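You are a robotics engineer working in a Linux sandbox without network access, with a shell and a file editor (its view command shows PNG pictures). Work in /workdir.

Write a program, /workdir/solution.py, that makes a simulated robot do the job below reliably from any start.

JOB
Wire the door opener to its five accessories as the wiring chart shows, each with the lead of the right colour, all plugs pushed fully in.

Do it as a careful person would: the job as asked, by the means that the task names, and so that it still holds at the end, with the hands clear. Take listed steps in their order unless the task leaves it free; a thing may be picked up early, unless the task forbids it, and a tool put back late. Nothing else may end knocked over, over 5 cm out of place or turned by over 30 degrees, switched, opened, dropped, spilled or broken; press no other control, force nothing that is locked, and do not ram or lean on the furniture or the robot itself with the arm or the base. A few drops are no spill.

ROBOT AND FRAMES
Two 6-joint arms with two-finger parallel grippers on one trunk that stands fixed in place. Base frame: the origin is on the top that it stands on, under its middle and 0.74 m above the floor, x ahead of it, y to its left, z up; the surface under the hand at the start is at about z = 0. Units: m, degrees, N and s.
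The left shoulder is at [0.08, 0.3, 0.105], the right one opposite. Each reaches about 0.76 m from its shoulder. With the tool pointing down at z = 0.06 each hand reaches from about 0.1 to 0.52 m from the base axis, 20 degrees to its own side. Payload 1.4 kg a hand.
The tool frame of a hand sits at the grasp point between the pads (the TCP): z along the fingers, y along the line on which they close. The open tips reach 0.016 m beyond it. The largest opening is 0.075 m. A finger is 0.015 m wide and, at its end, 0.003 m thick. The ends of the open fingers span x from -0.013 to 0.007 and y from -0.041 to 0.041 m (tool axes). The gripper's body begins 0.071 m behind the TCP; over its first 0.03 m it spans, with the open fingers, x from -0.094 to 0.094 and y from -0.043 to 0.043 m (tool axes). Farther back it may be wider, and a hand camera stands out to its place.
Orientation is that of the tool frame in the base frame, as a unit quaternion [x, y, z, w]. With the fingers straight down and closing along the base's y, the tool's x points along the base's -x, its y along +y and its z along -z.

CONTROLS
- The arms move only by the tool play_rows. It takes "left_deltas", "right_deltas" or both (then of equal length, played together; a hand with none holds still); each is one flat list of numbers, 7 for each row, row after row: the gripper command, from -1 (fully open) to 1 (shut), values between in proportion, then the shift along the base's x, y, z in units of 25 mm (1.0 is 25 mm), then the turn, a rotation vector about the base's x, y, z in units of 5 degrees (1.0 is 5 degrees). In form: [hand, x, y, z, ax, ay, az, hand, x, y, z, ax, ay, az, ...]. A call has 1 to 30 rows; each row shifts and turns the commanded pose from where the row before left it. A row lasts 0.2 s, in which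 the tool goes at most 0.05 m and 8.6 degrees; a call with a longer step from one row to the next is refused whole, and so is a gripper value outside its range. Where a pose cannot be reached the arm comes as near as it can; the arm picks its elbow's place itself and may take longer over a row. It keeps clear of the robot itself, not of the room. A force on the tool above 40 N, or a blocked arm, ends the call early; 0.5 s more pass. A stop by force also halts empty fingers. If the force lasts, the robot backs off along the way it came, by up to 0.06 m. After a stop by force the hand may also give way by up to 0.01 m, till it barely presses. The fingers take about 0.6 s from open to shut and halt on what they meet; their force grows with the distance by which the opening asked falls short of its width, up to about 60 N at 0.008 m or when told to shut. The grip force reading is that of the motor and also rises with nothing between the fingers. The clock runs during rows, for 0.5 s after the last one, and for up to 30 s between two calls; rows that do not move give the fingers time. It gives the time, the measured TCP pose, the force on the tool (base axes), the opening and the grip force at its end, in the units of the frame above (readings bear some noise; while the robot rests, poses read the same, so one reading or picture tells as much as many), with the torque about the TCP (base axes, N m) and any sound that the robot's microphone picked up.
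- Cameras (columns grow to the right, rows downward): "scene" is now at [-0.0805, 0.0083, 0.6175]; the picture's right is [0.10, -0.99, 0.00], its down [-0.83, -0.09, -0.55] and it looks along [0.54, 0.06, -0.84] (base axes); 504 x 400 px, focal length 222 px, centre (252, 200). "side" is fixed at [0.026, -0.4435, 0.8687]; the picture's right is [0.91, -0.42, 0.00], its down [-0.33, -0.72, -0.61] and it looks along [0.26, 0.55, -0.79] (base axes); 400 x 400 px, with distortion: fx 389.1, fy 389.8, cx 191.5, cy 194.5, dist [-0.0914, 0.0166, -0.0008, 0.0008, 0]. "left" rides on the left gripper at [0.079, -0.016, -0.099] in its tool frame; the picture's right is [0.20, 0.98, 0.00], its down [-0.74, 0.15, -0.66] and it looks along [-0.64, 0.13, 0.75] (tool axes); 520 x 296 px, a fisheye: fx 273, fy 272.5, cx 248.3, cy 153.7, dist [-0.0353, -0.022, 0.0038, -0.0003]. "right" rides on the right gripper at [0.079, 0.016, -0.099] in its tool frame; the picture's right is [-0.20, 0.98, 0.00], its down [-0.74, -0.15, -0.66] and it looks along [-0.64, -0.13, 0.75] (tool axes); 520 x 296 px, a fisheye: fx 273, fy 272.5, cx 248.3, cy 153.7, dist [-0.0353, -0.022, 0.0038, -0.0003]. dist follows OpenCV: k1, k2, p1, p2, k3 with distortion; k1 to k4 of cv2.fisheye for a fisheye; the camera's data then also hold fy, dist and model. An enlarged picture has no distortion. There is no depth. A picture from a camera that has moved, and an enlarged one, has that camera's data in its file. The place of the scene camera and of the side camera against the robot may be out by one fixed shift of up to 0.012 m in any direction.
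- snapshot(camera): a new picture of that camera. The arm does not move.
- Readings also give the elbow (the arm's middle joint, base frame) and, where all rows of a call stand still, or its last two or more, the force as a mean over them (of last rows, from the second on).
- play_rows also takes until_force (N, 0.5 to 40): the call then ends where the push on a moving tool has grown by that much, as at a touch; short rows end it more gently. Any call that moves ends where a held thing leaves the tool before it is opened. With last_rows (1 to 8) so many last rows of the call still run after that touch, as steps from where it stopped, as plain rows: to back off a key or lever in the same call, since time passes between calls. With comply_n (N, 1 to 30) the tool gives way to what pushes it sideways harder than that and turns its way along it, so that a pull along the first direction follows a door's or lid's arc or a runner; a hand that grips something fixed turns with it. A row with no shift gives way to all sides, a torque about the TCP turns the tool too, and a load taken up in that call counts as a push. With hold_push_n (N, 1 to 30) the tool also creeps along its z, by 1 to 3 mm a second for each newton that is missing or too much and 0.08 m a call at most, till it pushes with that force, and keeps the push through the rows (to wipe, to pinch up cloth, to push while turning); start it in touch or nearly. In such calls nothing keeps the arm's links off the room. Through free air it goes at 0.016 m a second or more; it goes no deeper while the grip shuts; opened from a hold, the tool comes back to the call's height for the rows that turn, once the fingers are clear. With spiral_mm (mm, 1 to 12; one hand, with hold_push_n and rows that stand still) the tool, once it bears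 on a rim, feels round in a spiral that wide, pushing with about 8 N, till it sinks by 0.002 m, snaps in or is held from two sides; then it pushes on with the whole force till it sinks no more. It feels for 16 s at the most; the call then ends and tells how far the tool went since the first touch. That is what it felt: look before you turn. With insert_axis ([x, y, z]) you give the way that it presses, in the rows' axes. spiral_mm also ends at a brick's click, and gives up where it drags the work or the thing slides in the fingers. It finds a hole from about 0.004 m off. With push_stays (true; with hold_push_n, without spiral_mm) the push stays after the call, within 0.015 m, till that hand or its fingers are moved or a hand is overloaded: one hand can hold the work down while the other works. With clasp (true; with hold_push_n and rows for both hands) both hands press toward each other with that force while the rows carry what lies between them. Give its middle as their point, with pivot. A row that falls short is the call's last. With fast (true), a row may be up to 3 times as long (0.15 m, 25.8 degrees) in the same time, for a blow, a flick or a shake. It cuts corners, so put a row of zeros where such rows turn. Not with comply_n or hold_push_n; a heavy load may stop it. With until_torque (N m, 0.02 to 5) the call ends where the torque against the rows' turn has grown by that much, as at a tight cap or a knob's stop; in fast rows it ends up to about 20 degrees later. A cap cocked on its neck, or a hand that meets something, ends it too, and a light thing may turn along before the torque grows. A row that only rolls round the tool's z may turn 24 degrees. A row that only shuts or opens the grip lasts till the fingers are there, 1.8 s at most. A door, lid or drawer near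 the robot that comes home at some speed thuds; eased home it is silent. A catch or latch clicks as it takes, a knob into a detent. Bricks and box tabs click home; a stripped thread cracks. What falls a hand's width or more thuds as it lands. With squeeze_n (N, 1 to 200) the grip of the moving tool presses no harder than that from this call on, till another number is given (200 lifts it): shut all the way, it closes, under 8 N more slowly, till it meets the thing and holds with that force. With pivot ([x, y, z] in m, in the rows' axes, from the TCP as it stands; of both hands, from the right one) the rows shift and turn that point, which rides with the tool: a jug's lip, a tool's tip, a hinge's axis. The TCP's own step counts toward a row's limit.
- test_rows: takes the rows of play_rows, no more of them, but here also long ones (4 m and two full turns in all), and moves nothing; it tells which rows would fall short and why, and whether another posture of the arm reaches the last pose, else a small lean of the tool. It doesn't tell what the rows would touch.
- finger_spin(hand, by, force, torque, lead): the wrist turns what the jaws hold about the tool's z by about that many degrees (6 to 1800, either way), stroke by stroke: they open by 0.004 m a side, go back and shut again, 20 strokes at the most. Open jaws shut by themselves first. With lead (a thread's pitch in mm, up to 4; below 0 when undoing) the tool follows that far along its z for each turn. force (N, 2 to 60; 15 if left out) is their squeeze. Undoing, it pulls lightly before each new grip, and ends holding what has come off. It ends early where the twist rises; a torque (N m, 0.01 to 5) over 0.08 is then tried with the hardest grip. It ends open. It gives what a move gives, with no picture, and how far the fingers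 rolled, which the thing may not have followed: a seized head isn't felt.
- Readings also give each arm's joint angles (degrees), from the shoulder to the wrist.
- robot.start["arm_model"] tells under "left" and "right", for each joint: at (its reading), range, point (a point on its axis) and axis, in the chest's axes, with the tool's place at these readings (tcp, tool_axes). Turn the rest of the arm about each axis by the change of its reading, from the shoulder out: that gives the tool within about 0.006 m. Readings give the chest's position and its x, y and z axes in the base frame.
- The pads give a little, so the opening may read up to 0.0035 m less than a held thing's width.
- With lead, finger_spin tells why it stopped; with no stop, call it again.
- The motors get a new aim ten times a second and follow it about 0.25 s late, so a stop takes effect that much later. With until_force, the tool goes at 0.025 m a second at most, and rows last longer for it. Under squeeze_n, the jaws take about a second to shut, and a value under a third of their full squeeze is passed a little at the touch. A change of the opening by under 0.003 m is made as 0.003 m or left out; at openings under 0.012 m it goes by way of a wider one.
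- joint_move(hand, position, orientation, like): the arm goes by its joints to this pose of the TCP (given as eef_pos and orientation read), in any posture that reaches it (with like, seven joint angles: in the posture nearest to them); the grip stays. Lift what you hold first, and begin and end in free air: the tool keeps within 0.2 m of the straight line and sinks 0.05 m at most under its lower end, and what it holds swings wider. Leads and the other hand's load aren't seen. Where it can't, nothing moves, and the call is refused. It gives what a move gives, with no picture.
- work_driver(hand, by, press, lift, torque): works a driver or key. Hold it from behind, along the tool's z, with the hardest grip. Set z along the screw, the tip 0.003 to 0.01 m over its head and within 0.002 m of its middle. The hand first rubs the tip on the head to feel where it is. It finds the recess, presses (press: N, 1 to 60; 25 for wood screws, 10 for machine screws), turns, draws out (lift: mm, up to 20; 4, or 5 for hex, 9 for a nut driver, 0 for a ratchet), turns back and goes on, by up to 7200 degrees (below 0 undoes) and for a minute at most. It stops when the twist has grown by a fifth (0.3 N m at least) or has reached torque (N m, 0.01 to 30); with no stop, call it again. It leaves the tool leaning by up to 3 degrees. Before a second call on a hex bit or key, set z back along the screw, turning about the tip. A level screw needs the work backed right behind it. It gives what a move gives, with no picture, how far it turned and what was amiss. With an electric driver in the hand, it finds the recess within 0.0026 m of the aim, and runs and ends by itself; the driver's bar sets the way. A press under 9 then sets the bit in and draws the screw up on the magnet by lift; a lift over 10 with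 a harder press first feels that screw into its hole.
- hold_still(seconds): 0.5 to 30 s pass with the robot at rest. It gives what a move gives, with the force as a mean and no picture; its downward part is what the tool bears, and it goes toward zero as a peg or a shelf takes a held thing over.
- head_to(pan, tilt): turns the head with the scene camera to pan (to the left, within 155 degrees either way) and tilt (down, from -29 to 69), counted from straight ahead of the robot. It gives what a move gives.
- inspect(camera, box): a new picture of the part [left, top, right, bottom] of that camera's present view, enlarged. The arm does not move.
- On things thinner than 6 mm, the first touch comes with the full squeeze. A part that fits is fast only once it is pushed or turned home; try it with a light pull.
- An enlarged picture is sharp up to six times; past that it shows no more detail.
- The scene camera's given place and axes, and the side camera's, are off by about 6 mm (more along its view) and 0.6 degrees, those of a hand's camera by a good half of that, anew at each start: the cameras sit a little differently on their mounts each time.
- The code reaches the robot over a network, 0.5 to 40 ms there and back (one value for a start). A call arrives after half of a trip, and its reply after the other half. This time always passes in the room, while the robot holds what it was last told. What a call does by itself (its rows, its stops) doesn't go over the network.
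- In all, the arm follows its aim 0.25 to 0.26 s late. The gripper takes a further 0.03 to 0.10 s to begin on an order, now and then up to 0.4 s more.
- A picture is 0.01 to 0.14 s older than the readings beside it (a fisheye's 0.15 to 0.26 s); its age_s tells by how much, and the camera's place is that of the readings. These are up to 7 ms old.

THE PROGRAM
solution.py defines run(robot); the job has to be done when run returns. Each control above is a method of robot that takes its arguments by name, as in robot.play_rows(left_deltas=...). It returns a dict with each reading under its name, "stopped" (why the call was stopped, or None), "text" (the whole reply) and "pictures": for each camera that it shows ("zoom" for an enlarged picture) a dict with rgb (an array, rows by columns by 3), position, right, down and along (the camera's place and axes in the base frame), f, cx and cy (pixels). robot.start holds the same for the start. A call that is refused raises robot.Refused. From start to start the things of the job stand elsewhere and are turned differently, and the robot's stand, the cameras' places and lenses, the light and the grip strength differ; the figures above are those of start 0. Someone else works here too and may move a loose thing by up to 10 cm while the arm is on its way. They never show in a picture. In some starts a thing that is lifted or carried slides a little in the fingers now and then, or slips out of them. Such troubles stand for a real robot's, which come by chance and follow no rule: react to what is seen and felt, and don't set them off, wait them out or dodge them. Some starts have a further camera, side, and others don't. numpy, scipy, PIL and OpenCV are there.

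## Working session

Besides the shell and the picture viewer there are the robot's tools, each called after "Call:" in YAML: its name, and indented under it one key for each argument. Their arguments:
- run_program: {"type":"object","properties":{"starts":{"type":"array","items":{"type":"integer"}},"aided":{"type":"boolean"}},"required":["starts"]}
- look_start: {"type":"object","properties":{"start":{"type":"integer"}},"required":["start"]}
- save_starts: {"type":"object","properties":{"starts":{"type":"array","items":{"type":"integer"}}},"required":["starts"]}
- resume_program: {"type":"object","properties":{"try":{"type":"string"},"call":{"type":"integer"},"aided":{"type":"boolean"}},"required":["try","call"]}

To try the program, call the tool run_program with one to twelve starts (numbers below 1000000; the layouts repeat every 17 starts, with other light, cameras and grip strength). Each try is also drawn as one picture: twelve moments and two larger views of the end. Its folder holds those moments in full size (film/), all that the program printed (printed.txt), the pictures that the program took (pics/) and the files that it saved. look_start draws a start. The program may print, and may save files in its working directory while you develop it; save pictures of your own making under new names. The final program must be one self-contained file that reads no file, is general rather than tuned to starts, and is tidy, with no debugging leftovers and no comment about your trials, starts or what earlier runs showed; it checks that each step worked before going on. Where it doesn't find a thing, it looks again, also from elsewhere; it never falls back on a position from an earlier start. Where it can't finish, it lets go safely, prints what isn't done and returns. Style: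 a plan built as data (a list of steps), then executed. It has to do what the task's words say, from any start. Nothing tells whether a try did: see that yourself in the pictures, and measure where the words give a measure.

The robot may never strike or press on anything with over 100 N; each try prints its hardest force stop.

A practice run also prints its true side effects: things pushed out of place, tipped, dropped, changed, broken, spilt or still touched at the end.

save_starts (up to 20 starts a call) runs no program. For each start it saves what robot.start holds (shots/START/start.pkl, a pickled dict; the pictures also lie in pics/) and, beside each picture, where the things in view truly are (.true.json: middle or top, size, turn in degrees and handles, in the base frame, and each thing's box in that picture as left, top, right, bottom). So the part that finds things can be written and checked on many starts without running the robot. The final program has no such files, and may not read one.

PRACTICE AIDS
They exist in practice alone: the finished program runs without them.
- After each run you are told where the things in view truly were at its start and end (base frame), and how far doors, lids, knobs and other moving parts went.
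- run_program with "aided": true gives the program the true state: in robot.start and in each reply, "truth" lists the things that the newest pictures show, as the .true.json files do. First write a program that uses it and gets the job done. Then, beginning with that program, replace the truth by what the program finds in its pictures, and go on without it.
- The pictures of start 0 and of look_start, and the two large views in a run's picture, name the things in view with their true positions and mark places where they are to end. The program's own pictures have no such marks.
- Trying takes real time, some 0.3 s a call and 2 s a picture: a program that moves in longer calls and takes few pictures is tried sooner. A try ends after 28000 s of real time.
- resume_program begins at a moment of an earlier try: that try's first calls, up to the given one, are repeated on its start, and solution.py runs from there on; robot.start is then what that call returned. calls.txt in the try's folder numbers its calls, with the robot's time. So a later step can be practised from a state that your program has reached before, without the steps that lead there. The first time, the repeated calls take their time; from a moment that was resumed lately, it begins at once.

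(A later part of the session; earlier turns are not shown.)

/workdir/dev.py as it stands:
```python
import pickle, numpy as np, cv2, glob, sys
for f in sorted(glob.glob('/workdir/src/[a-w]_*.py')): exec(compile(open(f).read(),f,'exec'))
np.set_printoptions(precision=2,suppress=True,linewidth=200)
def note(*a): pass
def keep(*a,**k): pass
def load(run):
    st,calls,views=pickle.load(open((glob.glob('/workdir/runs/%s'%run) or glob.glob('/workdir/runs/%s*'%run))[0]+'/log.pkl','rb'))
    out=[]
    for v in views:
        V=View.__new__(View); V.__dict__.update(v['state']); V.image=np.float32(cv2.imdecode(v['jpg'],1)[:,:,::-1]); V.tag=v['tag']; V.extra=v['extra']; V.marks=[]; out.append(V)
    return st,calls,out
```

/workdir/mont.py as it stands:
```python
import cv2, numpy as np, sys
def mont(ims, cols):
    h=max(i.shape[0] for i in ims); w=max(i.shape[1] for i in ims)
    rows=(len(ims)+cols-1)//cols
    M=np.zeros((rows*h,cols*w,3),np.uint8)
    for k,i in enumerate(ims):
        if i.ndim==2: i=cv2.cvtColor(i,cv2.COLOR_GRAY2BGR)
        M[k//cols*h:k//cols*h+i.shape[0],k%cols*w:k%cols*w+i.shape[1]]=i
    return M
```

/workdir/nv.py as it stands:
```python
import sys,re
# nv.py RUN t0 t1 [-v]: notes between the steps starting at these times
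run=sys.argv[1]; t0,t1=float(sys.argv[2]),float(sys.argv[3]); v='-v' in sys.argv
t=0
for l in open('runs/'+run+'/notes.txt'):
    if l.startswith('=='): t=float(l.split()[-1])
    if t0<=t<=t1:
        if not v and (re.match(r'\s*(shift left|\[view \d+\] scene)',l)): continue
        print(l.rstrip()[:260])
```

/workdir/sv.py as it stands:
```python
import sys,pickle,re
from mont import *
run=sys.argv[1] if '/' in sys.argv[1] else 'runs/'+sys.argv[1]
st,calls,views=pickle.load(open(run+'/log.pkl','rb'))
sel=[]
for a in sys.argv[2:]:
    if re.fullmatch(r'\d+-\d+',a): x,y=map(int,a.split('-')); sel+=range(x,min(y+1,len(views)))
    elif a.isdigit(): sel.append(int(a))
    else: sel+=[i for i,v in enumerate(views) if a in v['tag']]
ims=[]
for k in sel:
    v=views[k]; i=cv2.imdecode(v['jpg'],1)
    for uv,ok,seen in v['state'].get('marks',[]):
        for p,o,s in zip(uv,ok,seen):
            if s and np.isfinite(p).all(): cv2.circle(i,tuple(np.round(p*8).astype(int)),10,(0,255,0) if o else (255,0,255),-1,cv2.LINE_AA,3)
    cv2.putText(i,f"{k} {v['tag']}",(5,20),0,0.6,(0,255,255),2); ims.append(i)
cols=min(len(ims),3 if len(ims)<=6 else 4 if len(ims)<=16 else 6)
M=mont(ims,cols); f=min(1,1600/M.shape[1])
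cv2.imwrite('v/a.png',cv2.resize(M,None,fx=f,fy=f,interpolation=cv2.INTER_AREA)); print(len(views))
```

```bash
cd /workdir && python3 nv.py 025_start13 40 170 | cut -c1-220 | head -90
```

```text
== plug in a lead's one end 72.70
scan p/y [] | white [248.8 342.5] 48 [346.9 144.1] 0 | yellow [362.9  95.1] -12 [343.0  -3.1] -12 | red [ 352.1 -101.6] 12 [ 370.5 -200.4] 12 | purple [349.1  49.0] 0 [349.4 -50.9] 0 | orange [ 328.9 -250.7] 12 [ 357.7 -
-- ends BEAM RECEIVER 0.00 False port 1 0.07 False
-- shift white [248.8 342.5   7.5] left [30.0  0.0] [325.0 262.5   7.5] 0.00 0.12
jump [-0.3 -0.4  0.5  0.3  0.3  0.1]
  [view 32] find white
find 0.93 [-1.3  4.7  3.0] [239.8 348.4  -0.5] [-2.5  2.6 51.2] 0.80
TROUBLE 83 the left arm could not make its move
== plug in a lead's one end 87.80
scan p/y [] | white [249.7 342.8] 48 [348.0 144.2] 0 | yellow [362.9  95.1] -12 [343.0  -3.1] -12 | red [ 349.2 -102.1] 12 [ 370.5 -200.4] 12 | purple [349.1  49.0] 0 [349.4 -50.9] 0 | orange [ 328.8 -250.4] 12 [ 355.6 -
-- ends BEAM RECEIVER 0.00 False port 1 0.07 False
-- draw white [249.7 342.8   7.5] left [15.0  0.0] [223.5 307.2   7.5] [  2.8 -59.9   0.0]
jump [ 0.0 -1.0  1.1 -1.1  0.3  0.6]
   down [206.7 304.6  13.0]
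cable grip 2.30 [ 16.9  -5.6 -10.3]
scan p/y [] | white [232.5 287.9] 59 [343.9 147.1] 12 | yellow [362.8  95.1] -12 [342.8  -3.1] -12 | red [ 349.4 -102.1] 12 [ 370.5 -200.4] 12 | purple [349.1  49.0] 0 [349.4 -51.1] 0 | orange [ 328.9 -250.7] 12 [ 356.9 
-- ends BEAM RECEIVER 0.00 False port 1 0.04 False
-- connect white BEAM RECEIVER left
jump [-0.4 -0.2  1.0 -0.6  0.2 -0.3]
  [view 45] sight BEAM RECEIVER
sight BEAM RECEIVER [1.3 4.6 0.4] [-0.0  1.0 -1.0] 1.00
  [view 46] find white
find 0.89 [ 0.9 12.2  5.7] [225.7 301.4   2.2] [ 2.1  1.4 54.7] 0.91
  [view 47] track white
track [ 3.0 -0.3 -3.7] [-0.4  2.4 54.6] 0.45
  [view 48] find white
find 0.68 [ 0.9 -4.4 -5.5] [226.5 297.0  -3.3] [ 3.9  2.6 55.3] 0.97
   error [ 12.2  -3.8 -12.2]
TROUBLE 129 the left arm could not make its move
== plug in a lead's one end 135.80
scan p/y [] | white [232.5 287.9] 59 [343.8 147.1] 12 | yellow [362.9  95.1] -12 [343.0  -3.1] -12 | red [ 349.4 -102.1] 12 [ 370.5 -200.4] 12 | purple [349.1  49.0] 0 [349.4 -50.9] 0 | orange [ 328.8 -250.4] 12 [ 355.6 
-- ends BEAM RECEIVER 0.00 False port 1 0.04 False
-- connect white BEAM RECEIVER left
jump [-0.4  0.2 -0.9 -0.1  0.1  0.2]
  [view 55] find white
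find 0.87 [ 0.2 10.6  6.6] [224.9 299.7   3.1] [ 2.4  3.4 55.0] 0.91
  [view 56] track white
track [ 4.2  2.1 -6.5] [ 1.6  7.4 54.0] 0.70
   error [22.4 -4.9 -7.3]
TROUBLE 149 the left arm could not make its move
== make room for a lead 155.40
scan p/y [] | white [232.4 288.5] 59 [343.9 147.1] 12 | yellow [362.9  95.1] -12 [342.8  -3.1] -12 | red [ 349.1 -102.1] 12 [ 370.5 -200.4] 12 | purple [349.1  49.0] 0 [349.4 -50.9] 0 | orange [ 328.9 -250.7] 12 [ 357.7 
== plug in a lead's other end 155.40
-- ends BEAM RECEIVER 0.00 False port 1 0.04 False
-- connect white BEAM RECEIVER left
jump [-0.3 -0.6  1.0 -0.7 -0.0 -0.1]
  [view 63] find white
find 0.90 [ 0.3 10.4  6.6] [225.0 300.2   3.1] [ 2.3  2.8 54.8] 0.89
TROUBLE 166 the left arm could not make its move
```

```bash
cd /workdir && cat > e15.py <<'EOF'
import sys,pickle,numpy as np
import solution as S
run=sys.argv[1];t0,t1=float(sys.argv[2]),float(sys.argv[3]);side=sys.argv[4]
st,calls,views=pickle.load(open('runs/'+run+'/log.pkl','rb'))
print(st['arm_model'][side]['range'])
for n,k,r in calls:
    if 'time' in r and t0<=r['time']<=t1 and n in('play_rows','joint_move'):
        print(n,r['time'],np.array(r[side+'_eef_pos'])*1000,r[side+'_joint angles'],r.get('stopped'),[l for l in r['text'].split('\n') if 'reach' in l])
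EOF
python3 e15.py 025_start13 73 90 left; python3 e15.py 025_start13 120 150 left;  python3 e15.py 025_start8 335 366 right
```

```text
[[-148.0, 173.0], [-88.0, 118.0], [0.0, 0.0], [2.0, 175.0], [-88.0, 88.0], [2.0, 178.0], [-118.0, 118.0]]
joint_move 76.2 [ 93.  710.7 188.8] [-85.3, 14.6, 0.0, 75.5, 60.3, 90.3, 0.1] None []
play_rows 81.4 [223.4 324.4  63.4] [3.3, -37.7, 0.0, 144.7, 53.6, 112.4, 47.1] None []
play_rows 83.2 [224.2 332.4  46.3] [-10.2, -40.7, 0.0, 149.9, 46.4, 100.2, 37.9] None []
play_rows 87.8 [ 96.1 707.  186.6] [-84.9, 13.3, 0.0, 77.9, 58.9, 90.3, 0.6] None []
[[-148.0, 173.0], [-88.0, 118.0], [0.0, 0.0], [2.0, 175.0], [-88.0, 88.0], [2.0, 178.0], [-118.0, 118.0]]
play_rows 120.2 [337.5 193.2  65.9] [24.4, -8.4, 0.0, 127.8, 33.6, 101.5, 21.3] None []
play_rows 124.9 [208.  261.   63.7] [31.5, -27.2, 0.0, 139.2, 69.0, 119.8, 91.6] None []
play_rows 127.3 [208.4 275.6  46.1] [25.9, -58.4, 0.0, 157.0, 54.3, 118.6, 72.8] None []
play_rows 128.6 [206.7 277.2  21.8] [25.7, -57.6, 0.0, 162.0, 49.6, 118.7, 72.0] None []
play_rows 129.6 [208.6 276.   22.7] [25.8, -57.6, 0.0, 162.0, 49.0, 118.7, 71.7] None []
play_rows 135.8 [ 90.8 717.5 193.8] [-85.8, 15.2, 0.0, 74.1, 59.9, 90.1, 0.1] None []
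joint_move 138.8 [ 93.3 717.3 193.7] [-85.4, 15.2, 0.0, 74.1, 59.9, 90.1, 0.2] None []
play_rows 144.8 [208.2 261.4  62.9] [31.1, -26.9, 0.0, 139.1, 68.7, 119.5, 91.0] None []
play_rows 147.1 [206.6 275.6  49.5] [24.9, -56.9, 0.0, 155.5, 55.5, 117.5, 72.0] None []
play_rows 148.4 [203.7 276.   21.4] [25.2, -56.3, 0.0, 161.3, 50.5, 117.4, 72.1] None []
play_rows 149.3 [205.1 275.6  21.2] [25.1, -55.9, 0.0, 161.3, 49.9, 117.4, 72.2] None []
[[-148.0, 173.0], [-88.0, 118.0], [0.0, 0.0], [2.0, 175.0], [-88.0, 88.0], [2.0, 178.0], [-118.0, 118.0]]
play_rows 336.7 [ 345.5 -236.8   80.5] [14.5, -11.6, 0.0, 127.3, 35.4, 96.7, 12.0] None []
play_rows 339.9 [337.4 -68.6  70.6] [44.7, 7.9, 0.0, 109.8, 40.1, 109.9, 39.4] None []
play_rows 343.5 [ 229.2 -160.    71.2] [44.0, -28.8, 0.0, 140.2, 40.5, 100.5, 18.2] None []
play_rows 345.1 [ 228.9 -155.2   49.4] [44.8, -31.7, 0.0, 148.2, 30.9, 100.8, 19.7] None []
play_rows 346.4 [ 226.5 -156.    28.5] [45.1, -29.6, 0.0, 151.9, 26.1, 100.7, 20.0] None ["right hand out of reach, approached as far as the arm can: row 4 (row 4: the arm would meet the robot's body; short by 0.004 m and 0.0 degrees)"]
play_rows 353.0 [  89.8 -713.4  186.5] [-86.1, 14.7, 0.0, 76.2, 59.2, 89.5, -0.2] None []
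joint_move 356.4 [  94.7 -712.9  186.8] [-85.3, 14.7, 0.0, 76.1, 59.3, 89.7, -0.1] None []
play_rows 362.9 [ 227.9 -159.4   69.7] [43.7, -28.4, 0.0, 140.3, 40.3, 99.4, 17.0] None []
play_rows 364.8 [ 231.7 -154.6   46.5] [44.5, -32.0, 0.0, 149.5, 28.6, 100.5, 18.6] None []
play_rows 365.9 [ 231.9 -154.2   32.1] [44.6, -30.2, 0.0, 151.9, 24.8, 100.6, 18.7] None ["right hand out of reach, approached as far as the arm can: row 3 (row 3: the arm would meet the robot's body; short by 0.004 m and 0.0 degrees)"]
```

```bash
cd /workdir && python3 nv.py 025_start8 480 600 | cut -c1-200 | grep -v "haul" | head -70
```

```text
== choose the next lead 497.90
order purple yellow orange
== make room for a lead 497.90
== plug in a lead's one end 497.90
-- ends port 5 0.15 False KEYPAD 0.14 False
   refused would fall short: row 28 (row 28: the arm would meet the robot's body; short by 0.009 m and 1.0 degrees; anoth
   refused would fall short: row 28 (row 28: the arm would meet the robot's body; short by 0.009 m and 1.0 degrees; anoth
   refused would fall short: row 27 (row 27: the arm would meet the robot's body; short by 0.009 m and 3.0 degrees; anoth
   refused would fall short: row 27, 28 (row 27: the arm would meet the robot's body; short by 0.008 m and 2.0 degrees; a
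   refused would fall short: row 27, 28 (row 27: the arm would meet the robot's body; short by 0.008 m and 2.0 degrees; a
   refused would fall short: row 27, 28 (row 27: the arm would meet the robot's body; short by 0.009 m and 3.0 degrees; a
   refused would fall short: row 30 (row 30: the arm would meet the robot's body; short by 0.006 m and 1.0 degrees; no cl
   refused would fall short: row 30 (row 30: the arm would meet the robot's body; short by 0.008 m and 1.0 degrees; no cl
   refused would fall short: row 30 (row 30: the arm would meet the robot's body; short by 0.008 m and 1.0 degrees; no cl
-- shift purple [336.0  -9.7   7.5] right [15.0  0.0] [ 212.5 -187.5    7.5] 0.00 0.29
jump [-0.2  0.3 -0.4 -0.1 -0.2 -0.7]
  [view 159] find purple
find 0.85 [ 2.2 -2.8  0.9] [335.6  -9.0   5.9] [-0.6  1.7  4.9] 0.88
  [view 160] track purple
track [-3.3  3.5  1.3] [-1.4  3.0  5.6] 0.91
   error [-1.6  3.2 -7.8]
  [view 161] track purple
track [-0.7  1.2  0.8] [-1.4  3.5  5.5] 0.88
   error [-2.4  3.7 -0.4]
  [view 162] track purple
track [ 0.5 -0.2 -0.2] [-0.9  2.3  5.6] 0.86
   error [-1.5  0.8 -0.9]
  [view 163] track purple
track [-0.5 -0.6 -0.4] [-0.9  2.3  5.6] 0.84
   error [ 0.7 -0.6 -0.3]
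grip 14.40 [-0.2 -0.0 14.4] [  0.0 -14.1   0.0] err [ 0.7 -0.6 -0.3]
  [view 164] lifted purple
   foreign 0.00
scan p/y ['BEAM RECEIVER', 'WALL BUTTON', 'port 1', 'port 4'] | white | yellow [285.1 171.7] 24 [247.0 -56.4] -36 | red | purple [257.6 -34.6] 12 [ 210.2 -189.1] -24 | orange [ 299.2 -376.1] 36 [ 358.
-- ends port 5 0.00 False KEYPAD 0.11 False
-- connect purple port 5 right
jump [-0.3 -0.0 -0.8 -0.7  0.2 -0.2]
  [view 171] sight port 5
sight port 5 [-1.6  1.2 -1.0] [-0.0  1.0  0.8] 1.00
  [view 172] find purple
find 0.81 [ 5.6 -0.2  0.7] [260.6 -31.3   5.7] [-0.5  4.3 11.4] 0.83
  [view 173] track purple
track [-1.8  0.1  1.7] [-1.3  6.4 11.3] 0.84
   error [14.1 -0.6 -8.8]
  [view 174] track purple
track [5.3 2.9 0.7] [-2.9  6.9 10.0] 0.84
   error [ 6.4 -0.9 -8.7]
  [view 175] track purple
track [2.4 1.1 0.1] [-3.2  7.0  9.4] 0.81
   error [ 6.1 -1.0 -8.3]
  [view 176] track purple
track [ 2.5  0.9 -0.1] [-3.4  7.1  9.0] 0.83
   error [ 6.0 -1.1 -8.3]
  [view 177] track purple
track [ 3.6  1.6 -0.1] [-3.1  7.1  8.5] 0.81
   error [ 5.8 -1.0 -8.3]
  [view 178] track purple
track [3.2 1.3 0.4] [-3.6  7.3  8.0] 0.83
   error [ 5.4 -1.0 -7.9]
  [view 179] track purple
track [ 2.6  0.9 -0.3] [-3.3  7.0  7.8] 0.84
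   error [ 5.5 -1.1 -8.2]
TROUBLE 561 something keeps the hand from the purple plug
== plug in a lead's one end 568.90
scan p/y ['BEAM RECEIVER', 'WALL BUTTON', 'port 1', 'port 4'] | white | yellow [284.9 171.7] 24 [269.0 -47.2] -36 | red | purple [278.9 -25.5] 12 [ 211.1 -189.3] -36 | orange [ 299.2 -376.9] 36 [ 358.
-- ends port 5 0.00 False KEYPAD 0.11 False
-- connect purple port 5 right
jump [-0.4  1.5  1.1 -0.1  0.2  0.2]
  [view 186] find purple
find 0.80 [ 6.6 -0.7  0.1] [283.0 -22.7   5.1] [1.2 3.7 9.3] 0.81
```

```bash
cd /workdir && python3 sv.py 025_start8 172 173 174 179 27 39
```

```text
411
```

View /workdir/v/a.png

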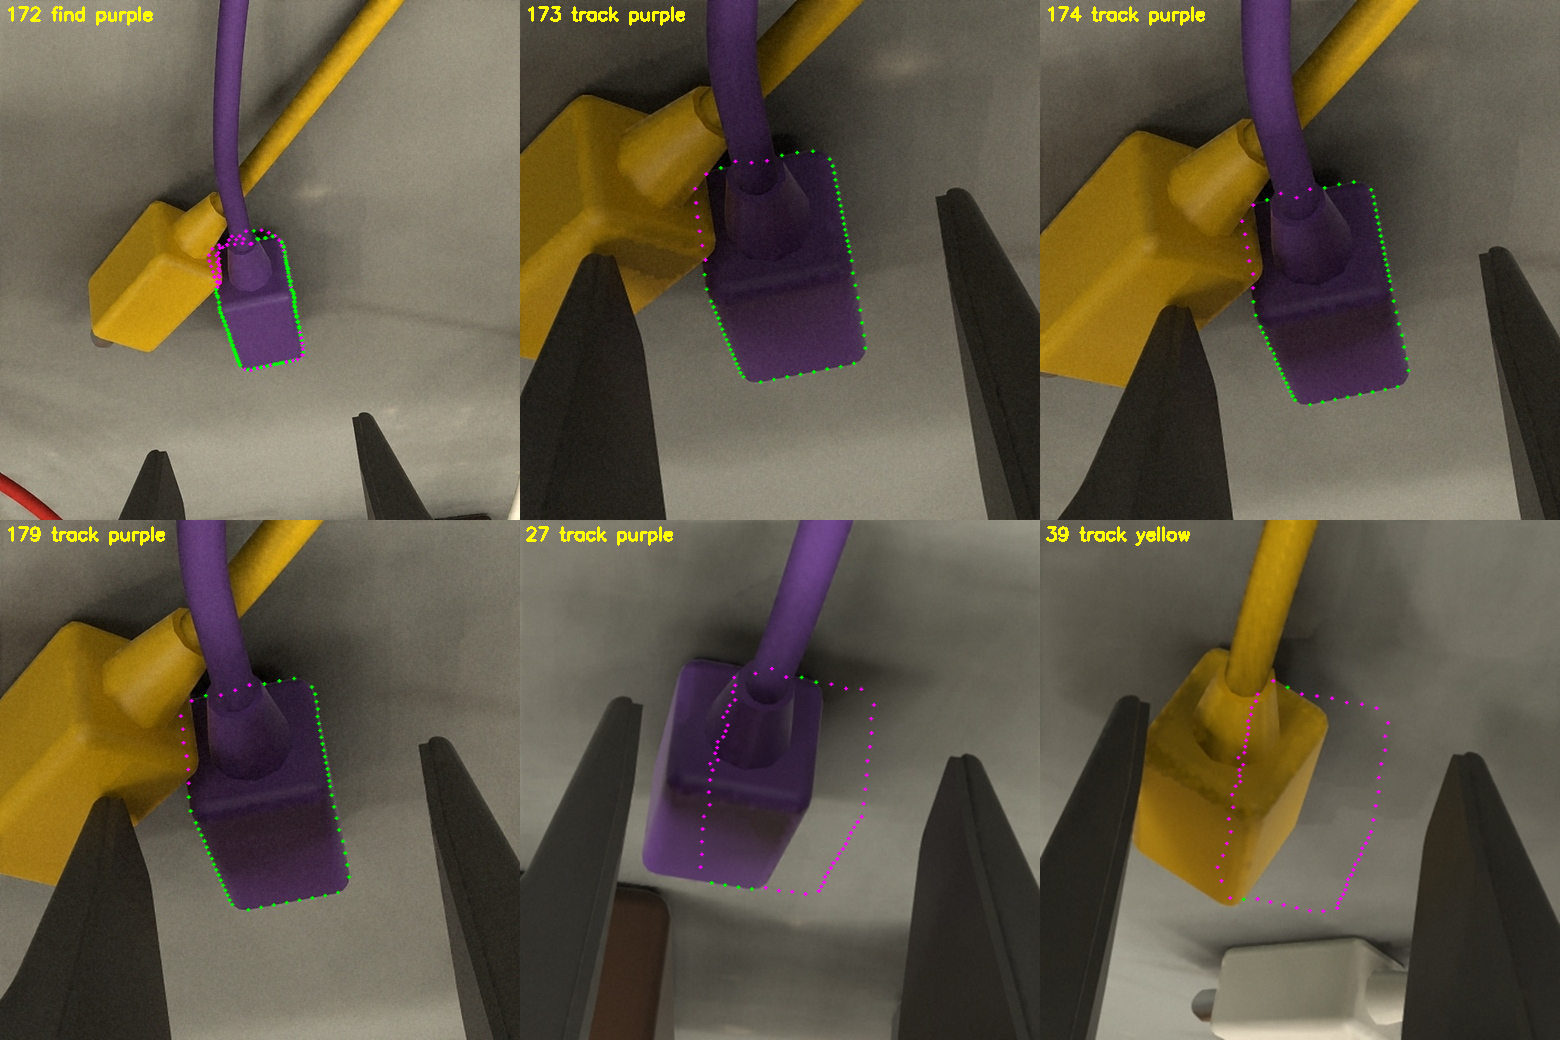

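```bash
cd /workdir && cat t16.py; sed -n 1,200p t12.py; cat ed.py
```

```text
# crossings on recorded scans: t16.py RUN i j k ...
from dev import *
from mont import *
import re
def scans_of(run):
    st,calls,V=load(run)
    lines=open(glob.glob('runs/'+run+'*')[0]+'/notes.txt').read().split('\n')
    first=[];out=[];cur=[]
    for i,l in enumerate(lines):
        m=re.match(r'\s*\[view (\d+)\] (scene|tile)',l)
        if m: cur.append(int(m.group(1)))
        elif l.startswith('[(') : first=cur[-4:];cur=[]
        elif l.startswith('scan'):
            nxt=next((x for x in lines[i+1:] if x.startswith(('-- shift','-- draw','-- connect','-- finish','scan'))),'')
            if not nxt.startswith('scan'): out.append([V[k] for k in (cur if len(cur)<=8 else cur[-6:])])
            cur=[]
    if not out: tiles=[v for v in V if v.tag=='tile']; return tiles,[tiles]
    return [V[k] for k in first],out
def bench_of(dev_tiles):
    b=Bench(None); it=itertools.cycle(dev_tiles); b.look=lambda p,h: next(it); b.whole=dev_tiles[0]
    b.chart=[(1,'white','BEAM RECEIVER'),(2,'yellow','BEAM SENDER'),(4,'red','WALL BUTTON'),(5,'purple','KEYPAD'),(6,'orange','BACKUP BATTERY')]
    assert b.find_sockets()
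    table=np.array(list(itertools.product(np.linspace(0.2, 0.38, 20), np.linspace(0.0, 0.25, 30), [0]))); t=np.median(sample(dev_tiles[1].image,dev_tiles[1].project(table)),0); b.tint=t/t.mean()
    return b
def rescan(b,tiles):
    b.whole=tiles[0]
    b.look=lambda p,h: min(tiles,key=lambda v:np.abs(v.project(p)/v.size-0.5).max()); b.scan()
COLS=dict(white=(255,255,255),yellow=(0,255,255),red=(0,0,255),purple=(255,0,160),orange=(0,140,255))
def picture(b,tiles,title,px=0.0015):
    X,Y=np.meshgrid(np.arange(0.42,0.12,-px),np.arange(0.38,-0.38,-px),indexing='ij'); P=np.dstack([X,Y,np.full_like(X,0.004)])
    out=np.zeros(X.shape+(3,),np.uint8);best=np.full(X.shape,9.0)
    for view in tiles:
        uv=view.project(P);d=np.abs(uv/view.size-0.5).max(-1);ok=(d<0.5)&(d<best)
        out[ok]=sample(view.image,uv)[ok][:,::-1];best[ok]=d[ok]
    txt=''
    for lo,up in itertools.permutations(b.leads,2):
        pts=b.crossings(lo,up)
        if len(pts): txt+=' %s/%s%d'%(up.colour[0],lo.colour[0],len(pts))
        for _,p in distinct([(0,p) for p in pts],0.02): cv2.circle(out,(int((0.38-p[1])/px),int((0.42-p[0])/px)),11,COLS[up.colour],1,cv2.LINE_AA)
    cv2.putText(out,title+txt,(3,out.shape[0]-5),0,0.5,(0,255,0),1,cv2.LINE_AA)
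    return out
if __name__=='__main__':
    ims=[]
    for arg in sys.argv[1:]:
        run,_,idx=arg.partition(':')
        d,S_=scans_of(run); b=bench_of(d)
        for i in map(int,(idx or '0').split(',')):
            rescan(b,S_[i]); ims.append(picture(b,S_[i],run[4:]+':%d'%i))
    cv2.imwrite('v/a.png',mont(ims,3))
from t16 import *
import dev,time,json
from maps import COL
class R:
    def test_rows(self,**k): return {"text":""}
class REC: time=0
dev.REC=REC
ims=[]
S=520
def px(p): return (int((0.5-p[1])*S),int((0.46-p[0])*S))
def curve(p,q):
    t=np.linspace(0,1,90)[:,None]; a,b=p.centre-p.axes[:,0]*0.024,q.centre-q.axes[:,0]*0.024
    for k in np.arange(0.02,0.3,0.005):
        B=(1-t)**3*a+3*t*(1-t)**2*(a-p.axes[:,0]*k)+3*t*t*(1-t)*(b-q.axes[:,0]*k)+t**3*b
        if np.linalg.norm(np.diff(B,axis=0),axis=1).sum()>0.30: break
    return np.vstack([np.linspace(p.centre+p.axes[:,0]*0.014,a,10),B,np.linspace(b,q.centre+q.axes[:,0]*0.014,10)])
def cross(c,d): return distance(c[:,None,:2],d[:,:2]).min()<0.003
for arg in sys.argv[1:]:
    s,_,idx=arg.partition(':')
    run=s if '_' in s else '01[45]_start%s'%s
    d,scans=scans_of(run); b=bench_of(d); rescan(b,scans[int(idx or 0)])
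    r=R(); r.start=load(run)[0]; job=Job(r); job.bench=job.hands.bench=b
    if not idx: b.standing=set()
    b.empty=set(); job.seated=set(b.standing)
    im=np.full((int(0.42*S),S,3),110,np.uint8)
    for y in (0.3,-0.3,0): cv2.circle(im,px((0.08*(y!=0),y)),int(0.04*S),(60,60,60),-1)
    P={l:list(b.loose[l.colour])+[Plug(b.seat(n),b.axes) for n in l.sockets if n in b.standing] for l in b.leads}
    if any(len(p)!=2 for p in P.values()): print(s,'MISSING'); continue
    for l in b.leads:
        for n in l.sockets: cv2.circle(im,px(b.sockets[n]),4,COL[l.colour],-1)
        cv2.polylines(im,[np.int32([px(q) for q in curve(*P[l])])],False,COL[l.colour],1,cv2.LINE_AA)
        for p in P[l]: cv2.line(im,px(p.centre-p.axes[:,0]*0.012),px(p.centre+p.axes[:,0]*0.012),COL[l.colour],6)
    log=[f"{o.colour[0]}/{l.colour[0]}" for l in b.leads for o in b.above[l]]+['|']
    def scan():
        for l in b.leads:
            b.loose[l.colour]=sorted([p for p in P[l] if p.centre[2]<0.03],key=lambda p:-p.centre[1])
            m=np.ones(MAP_GRID.shape[:2],np.uint8); cv2.polylines(m,[np.int32((curve(*P[l])-MAP_CORNER)[:,:2]/MAP_PIXEL)],False,0,2)
            b.gaps[l.colour]=cv2.distanceTransform(m,cv2.DIST_L2,5)*MAP_PIXEL
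    b.scan=scan; job.hands.withdraw=lambda: None
    def put(colour,plug,new,lifted=True):
        l=[l for l in b.leads if l.colour==colour][0]; i=int(np.argmin([distance(p.centre,plug.centre) for p in P[l]]))
        if job.held_down(l): log.append('UNDER!')
        P[l][i]=new
        m=P[l][1-i]; d=distance(m.centre,new.centre)
        if d>0.25 and m.centre[2]<0.03: log.append('DRAG%d'%(d*1000))
        for o in b.others(l):
            if not cross(curve(*P[l]),curve(*P[o])):
                b.above[l]=[x for x in b.above[l] if x is not o]; b.above[o]=[x for x in b.above[o] if x is not l]
            elif o not in b.above[l] and l not in b.above[o]: b.above[o].append(l)
    class H:
        def check_unhooked(self): pass
    cur={}
    def take(arm,colour,plug,grasp): cur.update(arm=arm,colour=colour,plug=plug,grasp=grasp); job.hands.held=H()
    def lay_down(place):
        colour,plug,grasp=cur['colour'],cur['plug'],cur['grasp']
        put(colour,plug,place); log.append('(%s %s %d)'%(colour[0],cur['arm'].side[0],np.degrees(grasp.lean+grasp.turn)))
        cv2.arrowedLine(im,px(plug.centre),px(place.centre),COL[colour],2,cv2.LINE_AA,0,0.1); cv2.line(im,px(place.centre),px(place.centre+place.axes[:,0]*0.025),(0,0,0),2)
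    def connect(end):
        if not job.hands.server(end.plug,end.socket): return False
        put(end.lead.colour,end.plug,Plug(b.seat(end.socket),b.axes)); job.seated.add(end.socket); b.standing.add(end.socket); job.up_to_date=False
        log.append(end.lead.colour[0].upper()+'LR'[end.side<0].lower()); return True
    real_draw=job.draw
    def draw(end): cur['end']=end; return real_draw(end)
    def draw_by_cable(arm,spot,grasp,way):
        end=cur['end']; log.append('[draw %s %d]'%(end.lead.colour[0],np.linalg.norm(way)*1000))
        back=unit(spot.centre+way-end.plug.centre); put(end.lead.colour,end.plug,Plug(spot.centre+way-back*distance(spot.centre,end.plug.centre),rot(UP*yaw_of(-back))))
        cv2.arrowedLine(im,px(spot.centre),px(spot.centre+way),(255,255,0),1,cv2.LINE_AA,0,0.1)
    job.hands.take=take; job.hands.lift=lambda:None; job.hands.lay_down=lay_down; job.connect=connect; job.draw=draw; job.hands.draw_by_cable=draw_by_cable
    job.up_to_date=True
    t0=time.time(); f=execute(job,job.wiring())
    print(arg,' '.join(log),f,'%.0fs'%(time.time()-t0),flush=True)
    cv2.putText(im,arg+' '+''.join(dict.fromkeys(x[0] for x in log if len(x)==2)),(3,16),0,0.55,(0,255,0),2); ims.append(im)
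cv2.imwrite('v/a.png',mont(ims,3))
def sub(path, old, new):
    path='/workdir/src/'+path
    s=open(path).read()
    assert s.count(old)==1, (path, s.count(old), old[:70])
    open(path,'w').write(s.replace(old,new))
def between(path, first, last, new):
    path='/workdir/src/'+path
    s=open(path).read()
    i=s.index(first); j=s.index(last,i) if last else len(s)
    open(path,'w').write(s[:i]+new+s[j:])
A,B,C,D,E,F,Z='a_geom.py b_arm.py c_vision.py d_text.py e_bench.py f_job.py z_dev.py'.split()
```

```bash
cd /workdir && cat src/a_geom.py; grep -n "^def \|^[A-Z_, ]* = " src/c_vision.py; sed -n '/^def search_plug/,/^def [a-z]/p' src/c_vision.py
```

```text
import collections
import contextlib
import functools
import itertools

import cv2
import numpy as np
from scipy.optimize import linear_sum_assignment
from scipy.spatial.transform import Rotation

UP = np.array([0.0, 0.0, 1.0])
deg = np.radians


# ---------------------------------------------------------------- geometry

def rot(vector):
    return cv2.Rodrigues(np.asarray(vector, float))[0]


def rotvec(matrix):
    return Rotation.from_matrix(matrix).as_rotvec()


def unit(v):
    return v / np.linalg.norm(v, axis=-1, keepdims=True)


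def distance(a, b):
    return np.linalg.norm(a - b, axis=-1)


def over(x):
    return np.maximum(x, 0)


def heading(yaw):
    return np.array([np.cos(yaw), np.sin(yaw), 0.0])


def yaw_of(v):
    return np.arctan2(v[1], v[0])


def wrap(angle):
    return (angle + np.pi) % (2 * np.pi) - np.pi


def leaning(lean):
    """Tool axes with the fingers pointing down and, by `lean`, along +x."""
    return rot([0, -lean, 0]) @ np.diag([-1.0, 1.0, -1.0])


def sample(image, uv):
    """Bilinear samples of an image at the pixels uv (any shape, last axis 2)."""
    flat = np.float32(uv).reshape(-1, np.atleast_2d(uv).shape[-2], 2)
    values = cv2.remap(image, flat, None, cv2.INTER_LINEAR, borderMode=cv2.BORDER_REPLICATE)
    return values.reshape(uv.shape[:-1] + image.shape[2:])


class View:
    """A picture with its camera, placed at (position, axes) if these are given."""

    def __init__(self, picture, position=None, axes=None):
        self.image = picture["rgb"].astype(np.float32)
        self.size = np.array(self.image.shape[1::-1])
        given = np.array([picture["right"], picture["down"], picture["along"]]).T
        self.position = np.array(picture["position"] if position is None else position, float)
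        self.axes = Rotation.from_matrix(given).as_matrix() if axes is None else axes
        self.focal = np.array([picture["f"], picture.get("fy", picture["f"])])
        self.centre = np.array([picture["cx"], picture["cy"]]) - 0.5
        self.fisheye = np.array(picture["dist"]) if picture.get("model") == "fisheye" else None

    def _bend(self, angle):
        return np.polyval(np.r_[self.fisheye[::-1], 1.0], angle * angle)

    def project(self, points):
        v = (np.asarray(points) - self.position) @ self.axes
        if self.fisheye is None:
            return v[..., :2] / np.maximum(v[..., 2:], 1e-4) * self.focal + self.centre
        r = np.linalg.norm(v[..., :2], axis=-1, keepdims=True) + 1e-12
        angle = np.minimum(np.arctan2(r, v[..., 2:]), 1.5)
        return v[..., :2] / r * angle * self._bend(angle) * self.focal + self.centre

    def rays(self, uv):
        m = (np.asarray(uv, float) - self.centre) / self.focal
        if self.fisheye is None:
            return unit(np.concatenate([m, np.ones_like(m[..., :1])], -1)) @ self.axes.T
        r = np.linalg.norm(m, axis=-1, keepdims=True) + 1e-12
        angle = r
        for _ in range(12):
            angle = r / self._bend(angle)
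        return np.concatenate([m / r * np.sin(angle), np.cos(angle)], -1) @ self.axes.T

    def hit(self, uv, point, normal=UP):
        """Where the rays through these pixels meet a plane."""
        rays = self.rays(uv)
        return self.position + rays * (((point - self.position) @ normal) / (rays @ normal))[..., None]

    def inside(self, uv, margin=0):
        return np.all((uv >= margin) & (uv <= self.size - 1 - margin), axis=-1)

    def pixels_per_m(self, point):
        return self.focal[0] / np.linalg.norm(point - self.position)


def covered(view, solids, margin=0.0005):
    """A test for which points fall, in this view, on the picture of these convex solids."""
    mask = np.zeros(view.image.shape[:2], np.uint8)
    for solid in solids:
        cv2.fillConvexPoly(mask, np.int32(cv2.convexHull(np.float32(view.project(solid)))), 1)
    width = int(2 * margin * view.pixels_per_m(solids[0][0])) | 1
    mask = cv2.dilate(mask, np.ones((width, width)))
    return lambda points: sample(mask, view.project(points)) > 0


def flatten(view, origin, axes, across, up, pixel):
    """A square-on picture of the plane through origin (axes: into it, leftward, up), as read from the front."""
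    u, v = np.meshgrid(np.arange(across[1], across[0], -pixel), np.arange(up[1], up[0], -pixel))
    points = origin + u[..., None] * axes[:, 1] + v[..., None] * axes[:, 2]
    image = cv2.GaussianBlur(view.image, (0, 0), max(0.3, 0.4 * pixel * view.pixels_per_m(origin)))
    return sample(image, view.project(points)), points
4:HUES = {"red": 2.0, "orange": 22.0, "yellow": 46.0, "purple": 266.0}
5:PALEST = {"red": 0.13, "orange": 0.24, "yellow": 0.3, "purple": 0.1}     # saturation in a highlight
6:SHEEN = 0.00017                                                # of a plug's rim, lost in the table's reflection
7:HALF_LENGTH, HALF_WIDTH, ROUNDING = 0.0143, 0.0075, 0.0011     # the plug's body
8:PIN, BOOT = 0.010, 0.0115                                      # lengths before and behind it
9:BOOT_RADII = (0.0044, 0.0028)
10:TIP = HALF_LENGTH + PIN
11:CORNERS = np.array([[x, y, z] for x in (-1, 1) for y in (-1, 1) for z in (-1, 1)]) * (
15:def ramp(x, low, high):
19:def hsv(image, tint):
24:def hue_distance(hue, colour):
28:def hue_likeness(planes, colour):
36:def colour_map(view, colour, tint, scale):
50:def plug_outline(view, centre, axes, count):
65:def edge_offsets(view, points, normals, reach, rate):
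86:def robust_step(view, points, motions, across, offsets, weight, width, prior, drift):
97:def fit_plug(view, centre, axes, rate, spread, reach, hidden=None):
117:def close_up_likeness(view, colour, tint):
127:def plug_rate(colour, likeness):
136:def plug_parts(centre, axes):
148:def plug_score(view, likeness, centre, axes, shifts):
172:def find_plugs(view, likeness, scale, accept):
198:def search_plug(view, centre, axes, likeness, reach, hidden):
223:RING_RADIUS, HOLE_RADIUS = 0.00807, 0.0033
226:def find_rings(view, origin, axes, across, up, hidden=None, pixel=0.0007):
246:def fit_ring(view, centre, axes, spread, reach, hidden=None):
275:def find_fingertips(view, expected, direction):
def search_plug(view, centre, axes, likeness, reach, hidden):
    """The plug-shaped outline of the right colour that lies near this pose: (score, centre, axes)."""
    blurred = cv2.GaussianBlur(np.log(view.image + 20), (0, 0), 0.0006 * view.pixels_per_m(centre))
    slopes = np.dstack(np.gradient(blurred, axis=(1, 0))) * 0.001 * view.pixels_per_m(centre)
    inside = np.array([[x, y, HALF_WIDTH] for x in (-0.01, 0, 0.01) for y in (-0.004, 0.004)])
    steps = np.arange(-reach, reach + 1e-6, 0.0015)
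    places = centre + np.array(list(itertools.product(steps, steps, (-0.005, 0, 0.005))))
    best = (0.0, centre, axes)
    for turn in deg(np.arange(-24, 25, 6)):
        turned = rot(UP * turn) @ axes
        local, normals = (part @ turned.T for part in plug_outline(view, centre, turned, 2))
        across = unit(view.project(centre + local + normals * 1e-4) - view.project(centre + local))
        slope = sample(slopes, view.project(places[:, None] + local))
        normal = np.linalg.norm(slope[..., :3] * across[:, :1] + slope[..., 3:] * across[:, 1:], axis=-1)
        edges = ramp(normal, 0.01, 0.09) * (normal / (np.linalg.norm(slope, axis=-1) + 1e-6)) ** 4
        seen = ~hidden(places[:, None] + local)
        coloured = sample(likeness, view.project(places[:, None] + inside @ turned.T)).mean(1)
        scores = (edges * seen).mean(1) / np.maximum(seen.mean(1), 0.85) * ramp(coloured, 0, 0.7)
        if scores.max() > best[0]:
            best = (scores.max(), places[scores.argmax()], turned)
    return best


# ---------------------------------------------------------------- sockets and fingers in pictures

RING_RADIUS, HOLE_RADIUS = 0.00807, 0.0033


def find_rings(view, origin, axes, across, up, hidden=None, pixel=0.0007):
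```

```bash
cd /workdir && python3 nv.py 025_start8 0 60 | cut -c1-170 | sed -n '/-- shift purple/,$p' | head -48; grep -h "^STOP" runs/02[345]_*/notes.txt | grep -v blocked | cut -c1-150
```

```text
-- shift purple [360.9  80.3   7.5] left [30.0  0.0] [237.5  25.0   7.5] 0.00 -0.03
jump [ 0.0 -0.0  0.3  0.1  0.2  0.2]
  [view 26] find purple
find 0.90 [ 2.8  3.0 -0.2] [358.8  88.4   3.3] [-0.6  1.6 -6.5] 0.88
  [view 27] track purple
track [ 0.4 -0.0  0.4] [-0.3  1.9 -6.6] 0.09
  [view 28] find purple
find 0.88 [-1.7 -6.2  1.0] [357.1  82.2   4.3] [-0.6  2.2 -8.6] 0.94
   error [16.5 -3.9 -5.7]
  [view 29] track purple
track [ 2.4  1.7 -0.2] [-0.2  2.2 -8.3] 0.81
   error [ 4.4  2.7 -0.8]
  [view 30] track purple
track [-0.3  0.4  0.5] [-0.3  2.1 -8.3] 0.66
   error [ 0.1 -0.3  1.2]
grip 14.10 [-0.7 -0.0 14.4] [0.0 0.7 0.0] err [ 0.1 -0.3  1.2]
   haul [346.5  82.7  46.6] [-4.2  2.9 -2.6] 14.10
  [view 31] lifted purple
   foreign 0.00
   haul [295.1  57.3  42.4] [-0.8  2.8  0.6] 14.10
   haul [242.2  35.4  42.8] [-0.0  2.2  0.2] 14.10
STOP left stopped in row 4 (left hand): the force on the tool passed its limit at 40 N (the readings are from after the stop); the commanded pose is now the measured one 
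TROUBLE 83 the left arm could not make its move
STOP left stopped in row 1 (left hand): the force on the tool passed its limit at 40 N (the readings are from after the stop); the commanded pose is n
STOP right stopped in row 1 (right hand): the force on the tool passed its limit at 40 N (the readings are from after the stop); the commanded pose is
STOP right None [ 265.1 -278.8   68.7] [3.4 1.8 3.1] True
STOP right None [ 265.4 -279.7   67.4] [3.5 1.7 3.2] True
STOP left stopped in row 4 (left hand): the force on the tool passed its limit at 40 N (the readings are from after the stop); the commanded pose is n
STOP left stopped in row 7 (left hand): the force on the tool passed its limit at 42 N (the readings are from after the stop); the commanded pose is n
STOP left stopped in row 8 (left hand): the force on the tool passed its limit at 40 N (the readings are from after the stop); the commanded pose is n
STOP left stopped in row 8 (left hand): the force on the tool passed its limit at 44 N (the readings are from after the stop); the commanded pose is n
STOP left stopped in row 8 (left hand): the force on the tool passed its limit at 40 N (the readings are from after the stop); the commanded pose is n
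STOP left stopped in row 8 (left hand): the force on the tool passed its limit at 40 N (the readings are from after the stop); the commanded pose is n
STOP left stopped in row 4 (left hand): the force on the tool passed its limit at 40 N (the readings are from after the stop); the commanded pose is n
STOP right None [ 226.5 -156.0   28.5] [0.2 0.3 3.0] True
STOP right None [ 231.9 -154.2   32.1] [ 0.4 -1.9  3.5] True
STOP right stopped in row 1 (right hand): the force on the tool passed its limit at 40 N (the readings are from after the stop); the commanded pose is
```

```bash
cd /workdir && for f in runs/02[345]_*/notes.txt; do grep -n -B3 "^STOP.*force on" $f | sed 's/stopped in row/row/; s/(.* hand): the force on the tool passed its limit//; s/(the readings.*measured one//' | cut -c1-130 | sed "s|^|${f:5:11} |"; done; python3 e15.py 025_start8 76 88 left | cut -c1-130
```

```text
023_start3/ 690-  [view 192] track yellow
023_start3/ 691-track [ 0.0 -0.3  0.3] [ 8.7 -2.1 79.6] 0.88
023_start3/ 692-   error [-2.5 -0.5 -1.9]
023_start3/ 693:STOP left row 1  at 40 N  [196.2  49.0  29.7] [ 0.0 -1.8  1.9] False
023_start6/ 1354-  [view 400] track orange
023_start6/ 1355-track [ 0.2 -0.1 -0.1] [-5.9  3.4  5.0] 0.92
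023_start6/ 1356-   error [ 1.3 -0.2  0.7]
023_start6/ 1357:STOP right row 1  at 40 N  [ 283.0 -280.9   21.6] [ 0.9  0.0 -0.1] False
025_start11 399-STOP left row 8 (left hand): the arm was blocked; the commanded pose is now the measured one [384.1 290.0  64.0] [ 0.1  0.5 -2
025_start11 400-   push 21 [-21.9   0.9   2.0] 0 0 400,61,45/-2/-1 396,290,45/0/0
025_start11 401-   push 25 [-22.7   0.5  11.2] 0 0 400,61,45/-2/-1 398,290,45/0/0
025_start11 402:STOP left row 4  at 40 N  [386.0 290.2  64.5] [ 1.8 -0.8  3.9] False
025_start11 --
025_start11 407-   push 25 [-34.4  -4.5   9.1] 0 -3.50 400,61,45/-2/-1 399,290,44/0/1
025_start11 408-STOP left row 5 (left hand): the arm was blocked (hand on something outside); the commanded pose is now the measured one [386.
025_start11 409-   push 30 [-37.0  -0.4  10.8] 0 0 400,61,45/-2/-1 399,290,44/1/1
025_start11 410:STOP left row 7  at 42 N  [386.1 290.4  64.0] [0.2 0.1 3.1] False
025_start11 --
025_start11 582-   push 30 [-1.2 -1.3  0.7] 3.50 0 400,100,45/-1/0 397,195,45/0/0
025_start11 583-STOP left row 8 (left hand): the arm was blocked (hand on something outside); the commanded pose is now the measured one [386.
025_start11 584-   push 30 [-20.7  -1.4  16.2] -3.50 0 400,100,45/-1/0 399,195,44/0/3
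025_start11 585:STOP left row 8  at 40 N  [386.3 189.9  64.8] [ 0.5 -2.5  1.0] False
025_start11 586-   push 30 [-39.2   7.7   8.6] 0 3.50 400,100,45/-1/0 398,194,44/2/2
025_start11 587:STOP left row 8  at 44 N  [386.4 191.4  64.8] [-1.0 -1.1  0.3] False
025_start13 923-   push 25 [-22.2  -1.3  10.6] 0 -3.50 400,60,44/-1/2 397,291,43/-2/5
025_start13 924-STOP left row 5 (left hand): the arm was blocked; the commanded pose is now the measured one [385.0 291.1  51.1] [-0.9 -0.8 -1
025_start13 925-   push 30 [-27.4   1.3  12.1] 0 0 400,60,44/-1/2 397,290,43/-1/5
025_start13 926:STOP left row 8  at 40 N  [386.2 291.0  51.5] [ 0.9 -0.1 -2.5] False
025_start13 927-   push 30 [-37.5   3.0  12.8] 3.50 0 400,60,44/-1/2 398,290,44/-1/4
025_start13 928-STOP left row 8 (left hand): the arm was blocked; the commanded pose is now the measured one [385.4 290.5  49.0] [ 1.8  0.0 -2
025_start13 929-   push 30 [-18.0   1.9  17.0] -3.50 0 400,60,44/-1/2 398,290,43/-1/7
025_start13 930:STOP left row 8  at 40 N  [385.9 288.8  50.1] [-2.1  1.3 -1.3] False
025_start8/ 78-   foreign 0.00
025_start8/ 79-   haul [295.1  57.3  42.4] [-0.8  2.8  0.6] 14.10
025_start8/ 80-   haul [242.2  35.4  42.8] [-0.0  2.2  0.2] 14.10
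025_start8/ 81:STOP left row 4  at 40 N  [223.2  37.0  19.3] [ 0.4  0.4 -0.4] False
025_start8/ --
025_start8/ 1162-  [view 384] track orange
025_start8/ 1163-track [-0.2 -0.8  0.6] [-0.0  2.3 36.6] 0.95
025_start8/ 1164-   error [-0.0 -2.9 -1.0]
025_start8/ 1165:STOP right row 1  at 40 N  [ 340.6 -453.0   21.0] [ 0.2 -1.4  0.8] False
[[-148.0, 173.0], [-88.0, 118.0], [0.0, 0.0], [2.0, 175.0], [-88.0, 88.0], [2.0, 178.0], [-118.0, 118.0]]
play_rows 77.5 [352.6  85.2  17. ] [39.8, 11.1, 0.0, 119.3, 24.9, 105.1, 29.7] None []
play_rows 78.8 [346.5  82.7  46.6] [40.8, 7.3, 0.0, 116.7, 30.7, 105.4, 30.6] None []
play_rows 80.4 [295.1  57.3  42.4] [51.4, 5.0, 0.0, 119.9, 33.6, 111.2, 43.0] None []
play_rows 81.7 [242.2  35.4  42.8] [62.7, 4.4, 0.0, 120.0, 39.9, 116.5, 57.8] None []
play_rows 83.2 [223.2  37.   19.3] [66.5, 6.3, 0.0, 123.4, 38.3, 118.4, 63.3] stopped in row 4 (left hand): the force on the tool 
play_rows 84.7 [223.2  37.   19.3] [66.5, 6.3, 0.0, 123.4, 38.3, 118.4, 63.3] None []
play_rows 85.6 [223.2  37.   19.3] [66.5, 6.3, 0.0, 123.4, 38.3, 118.4, 63.3] None []
play_rows 86.9 [223.6  37.3  19.7] [66.5, 6.3, 0.0, 123.4, 38.3, 118.5, 63.3] None []
```

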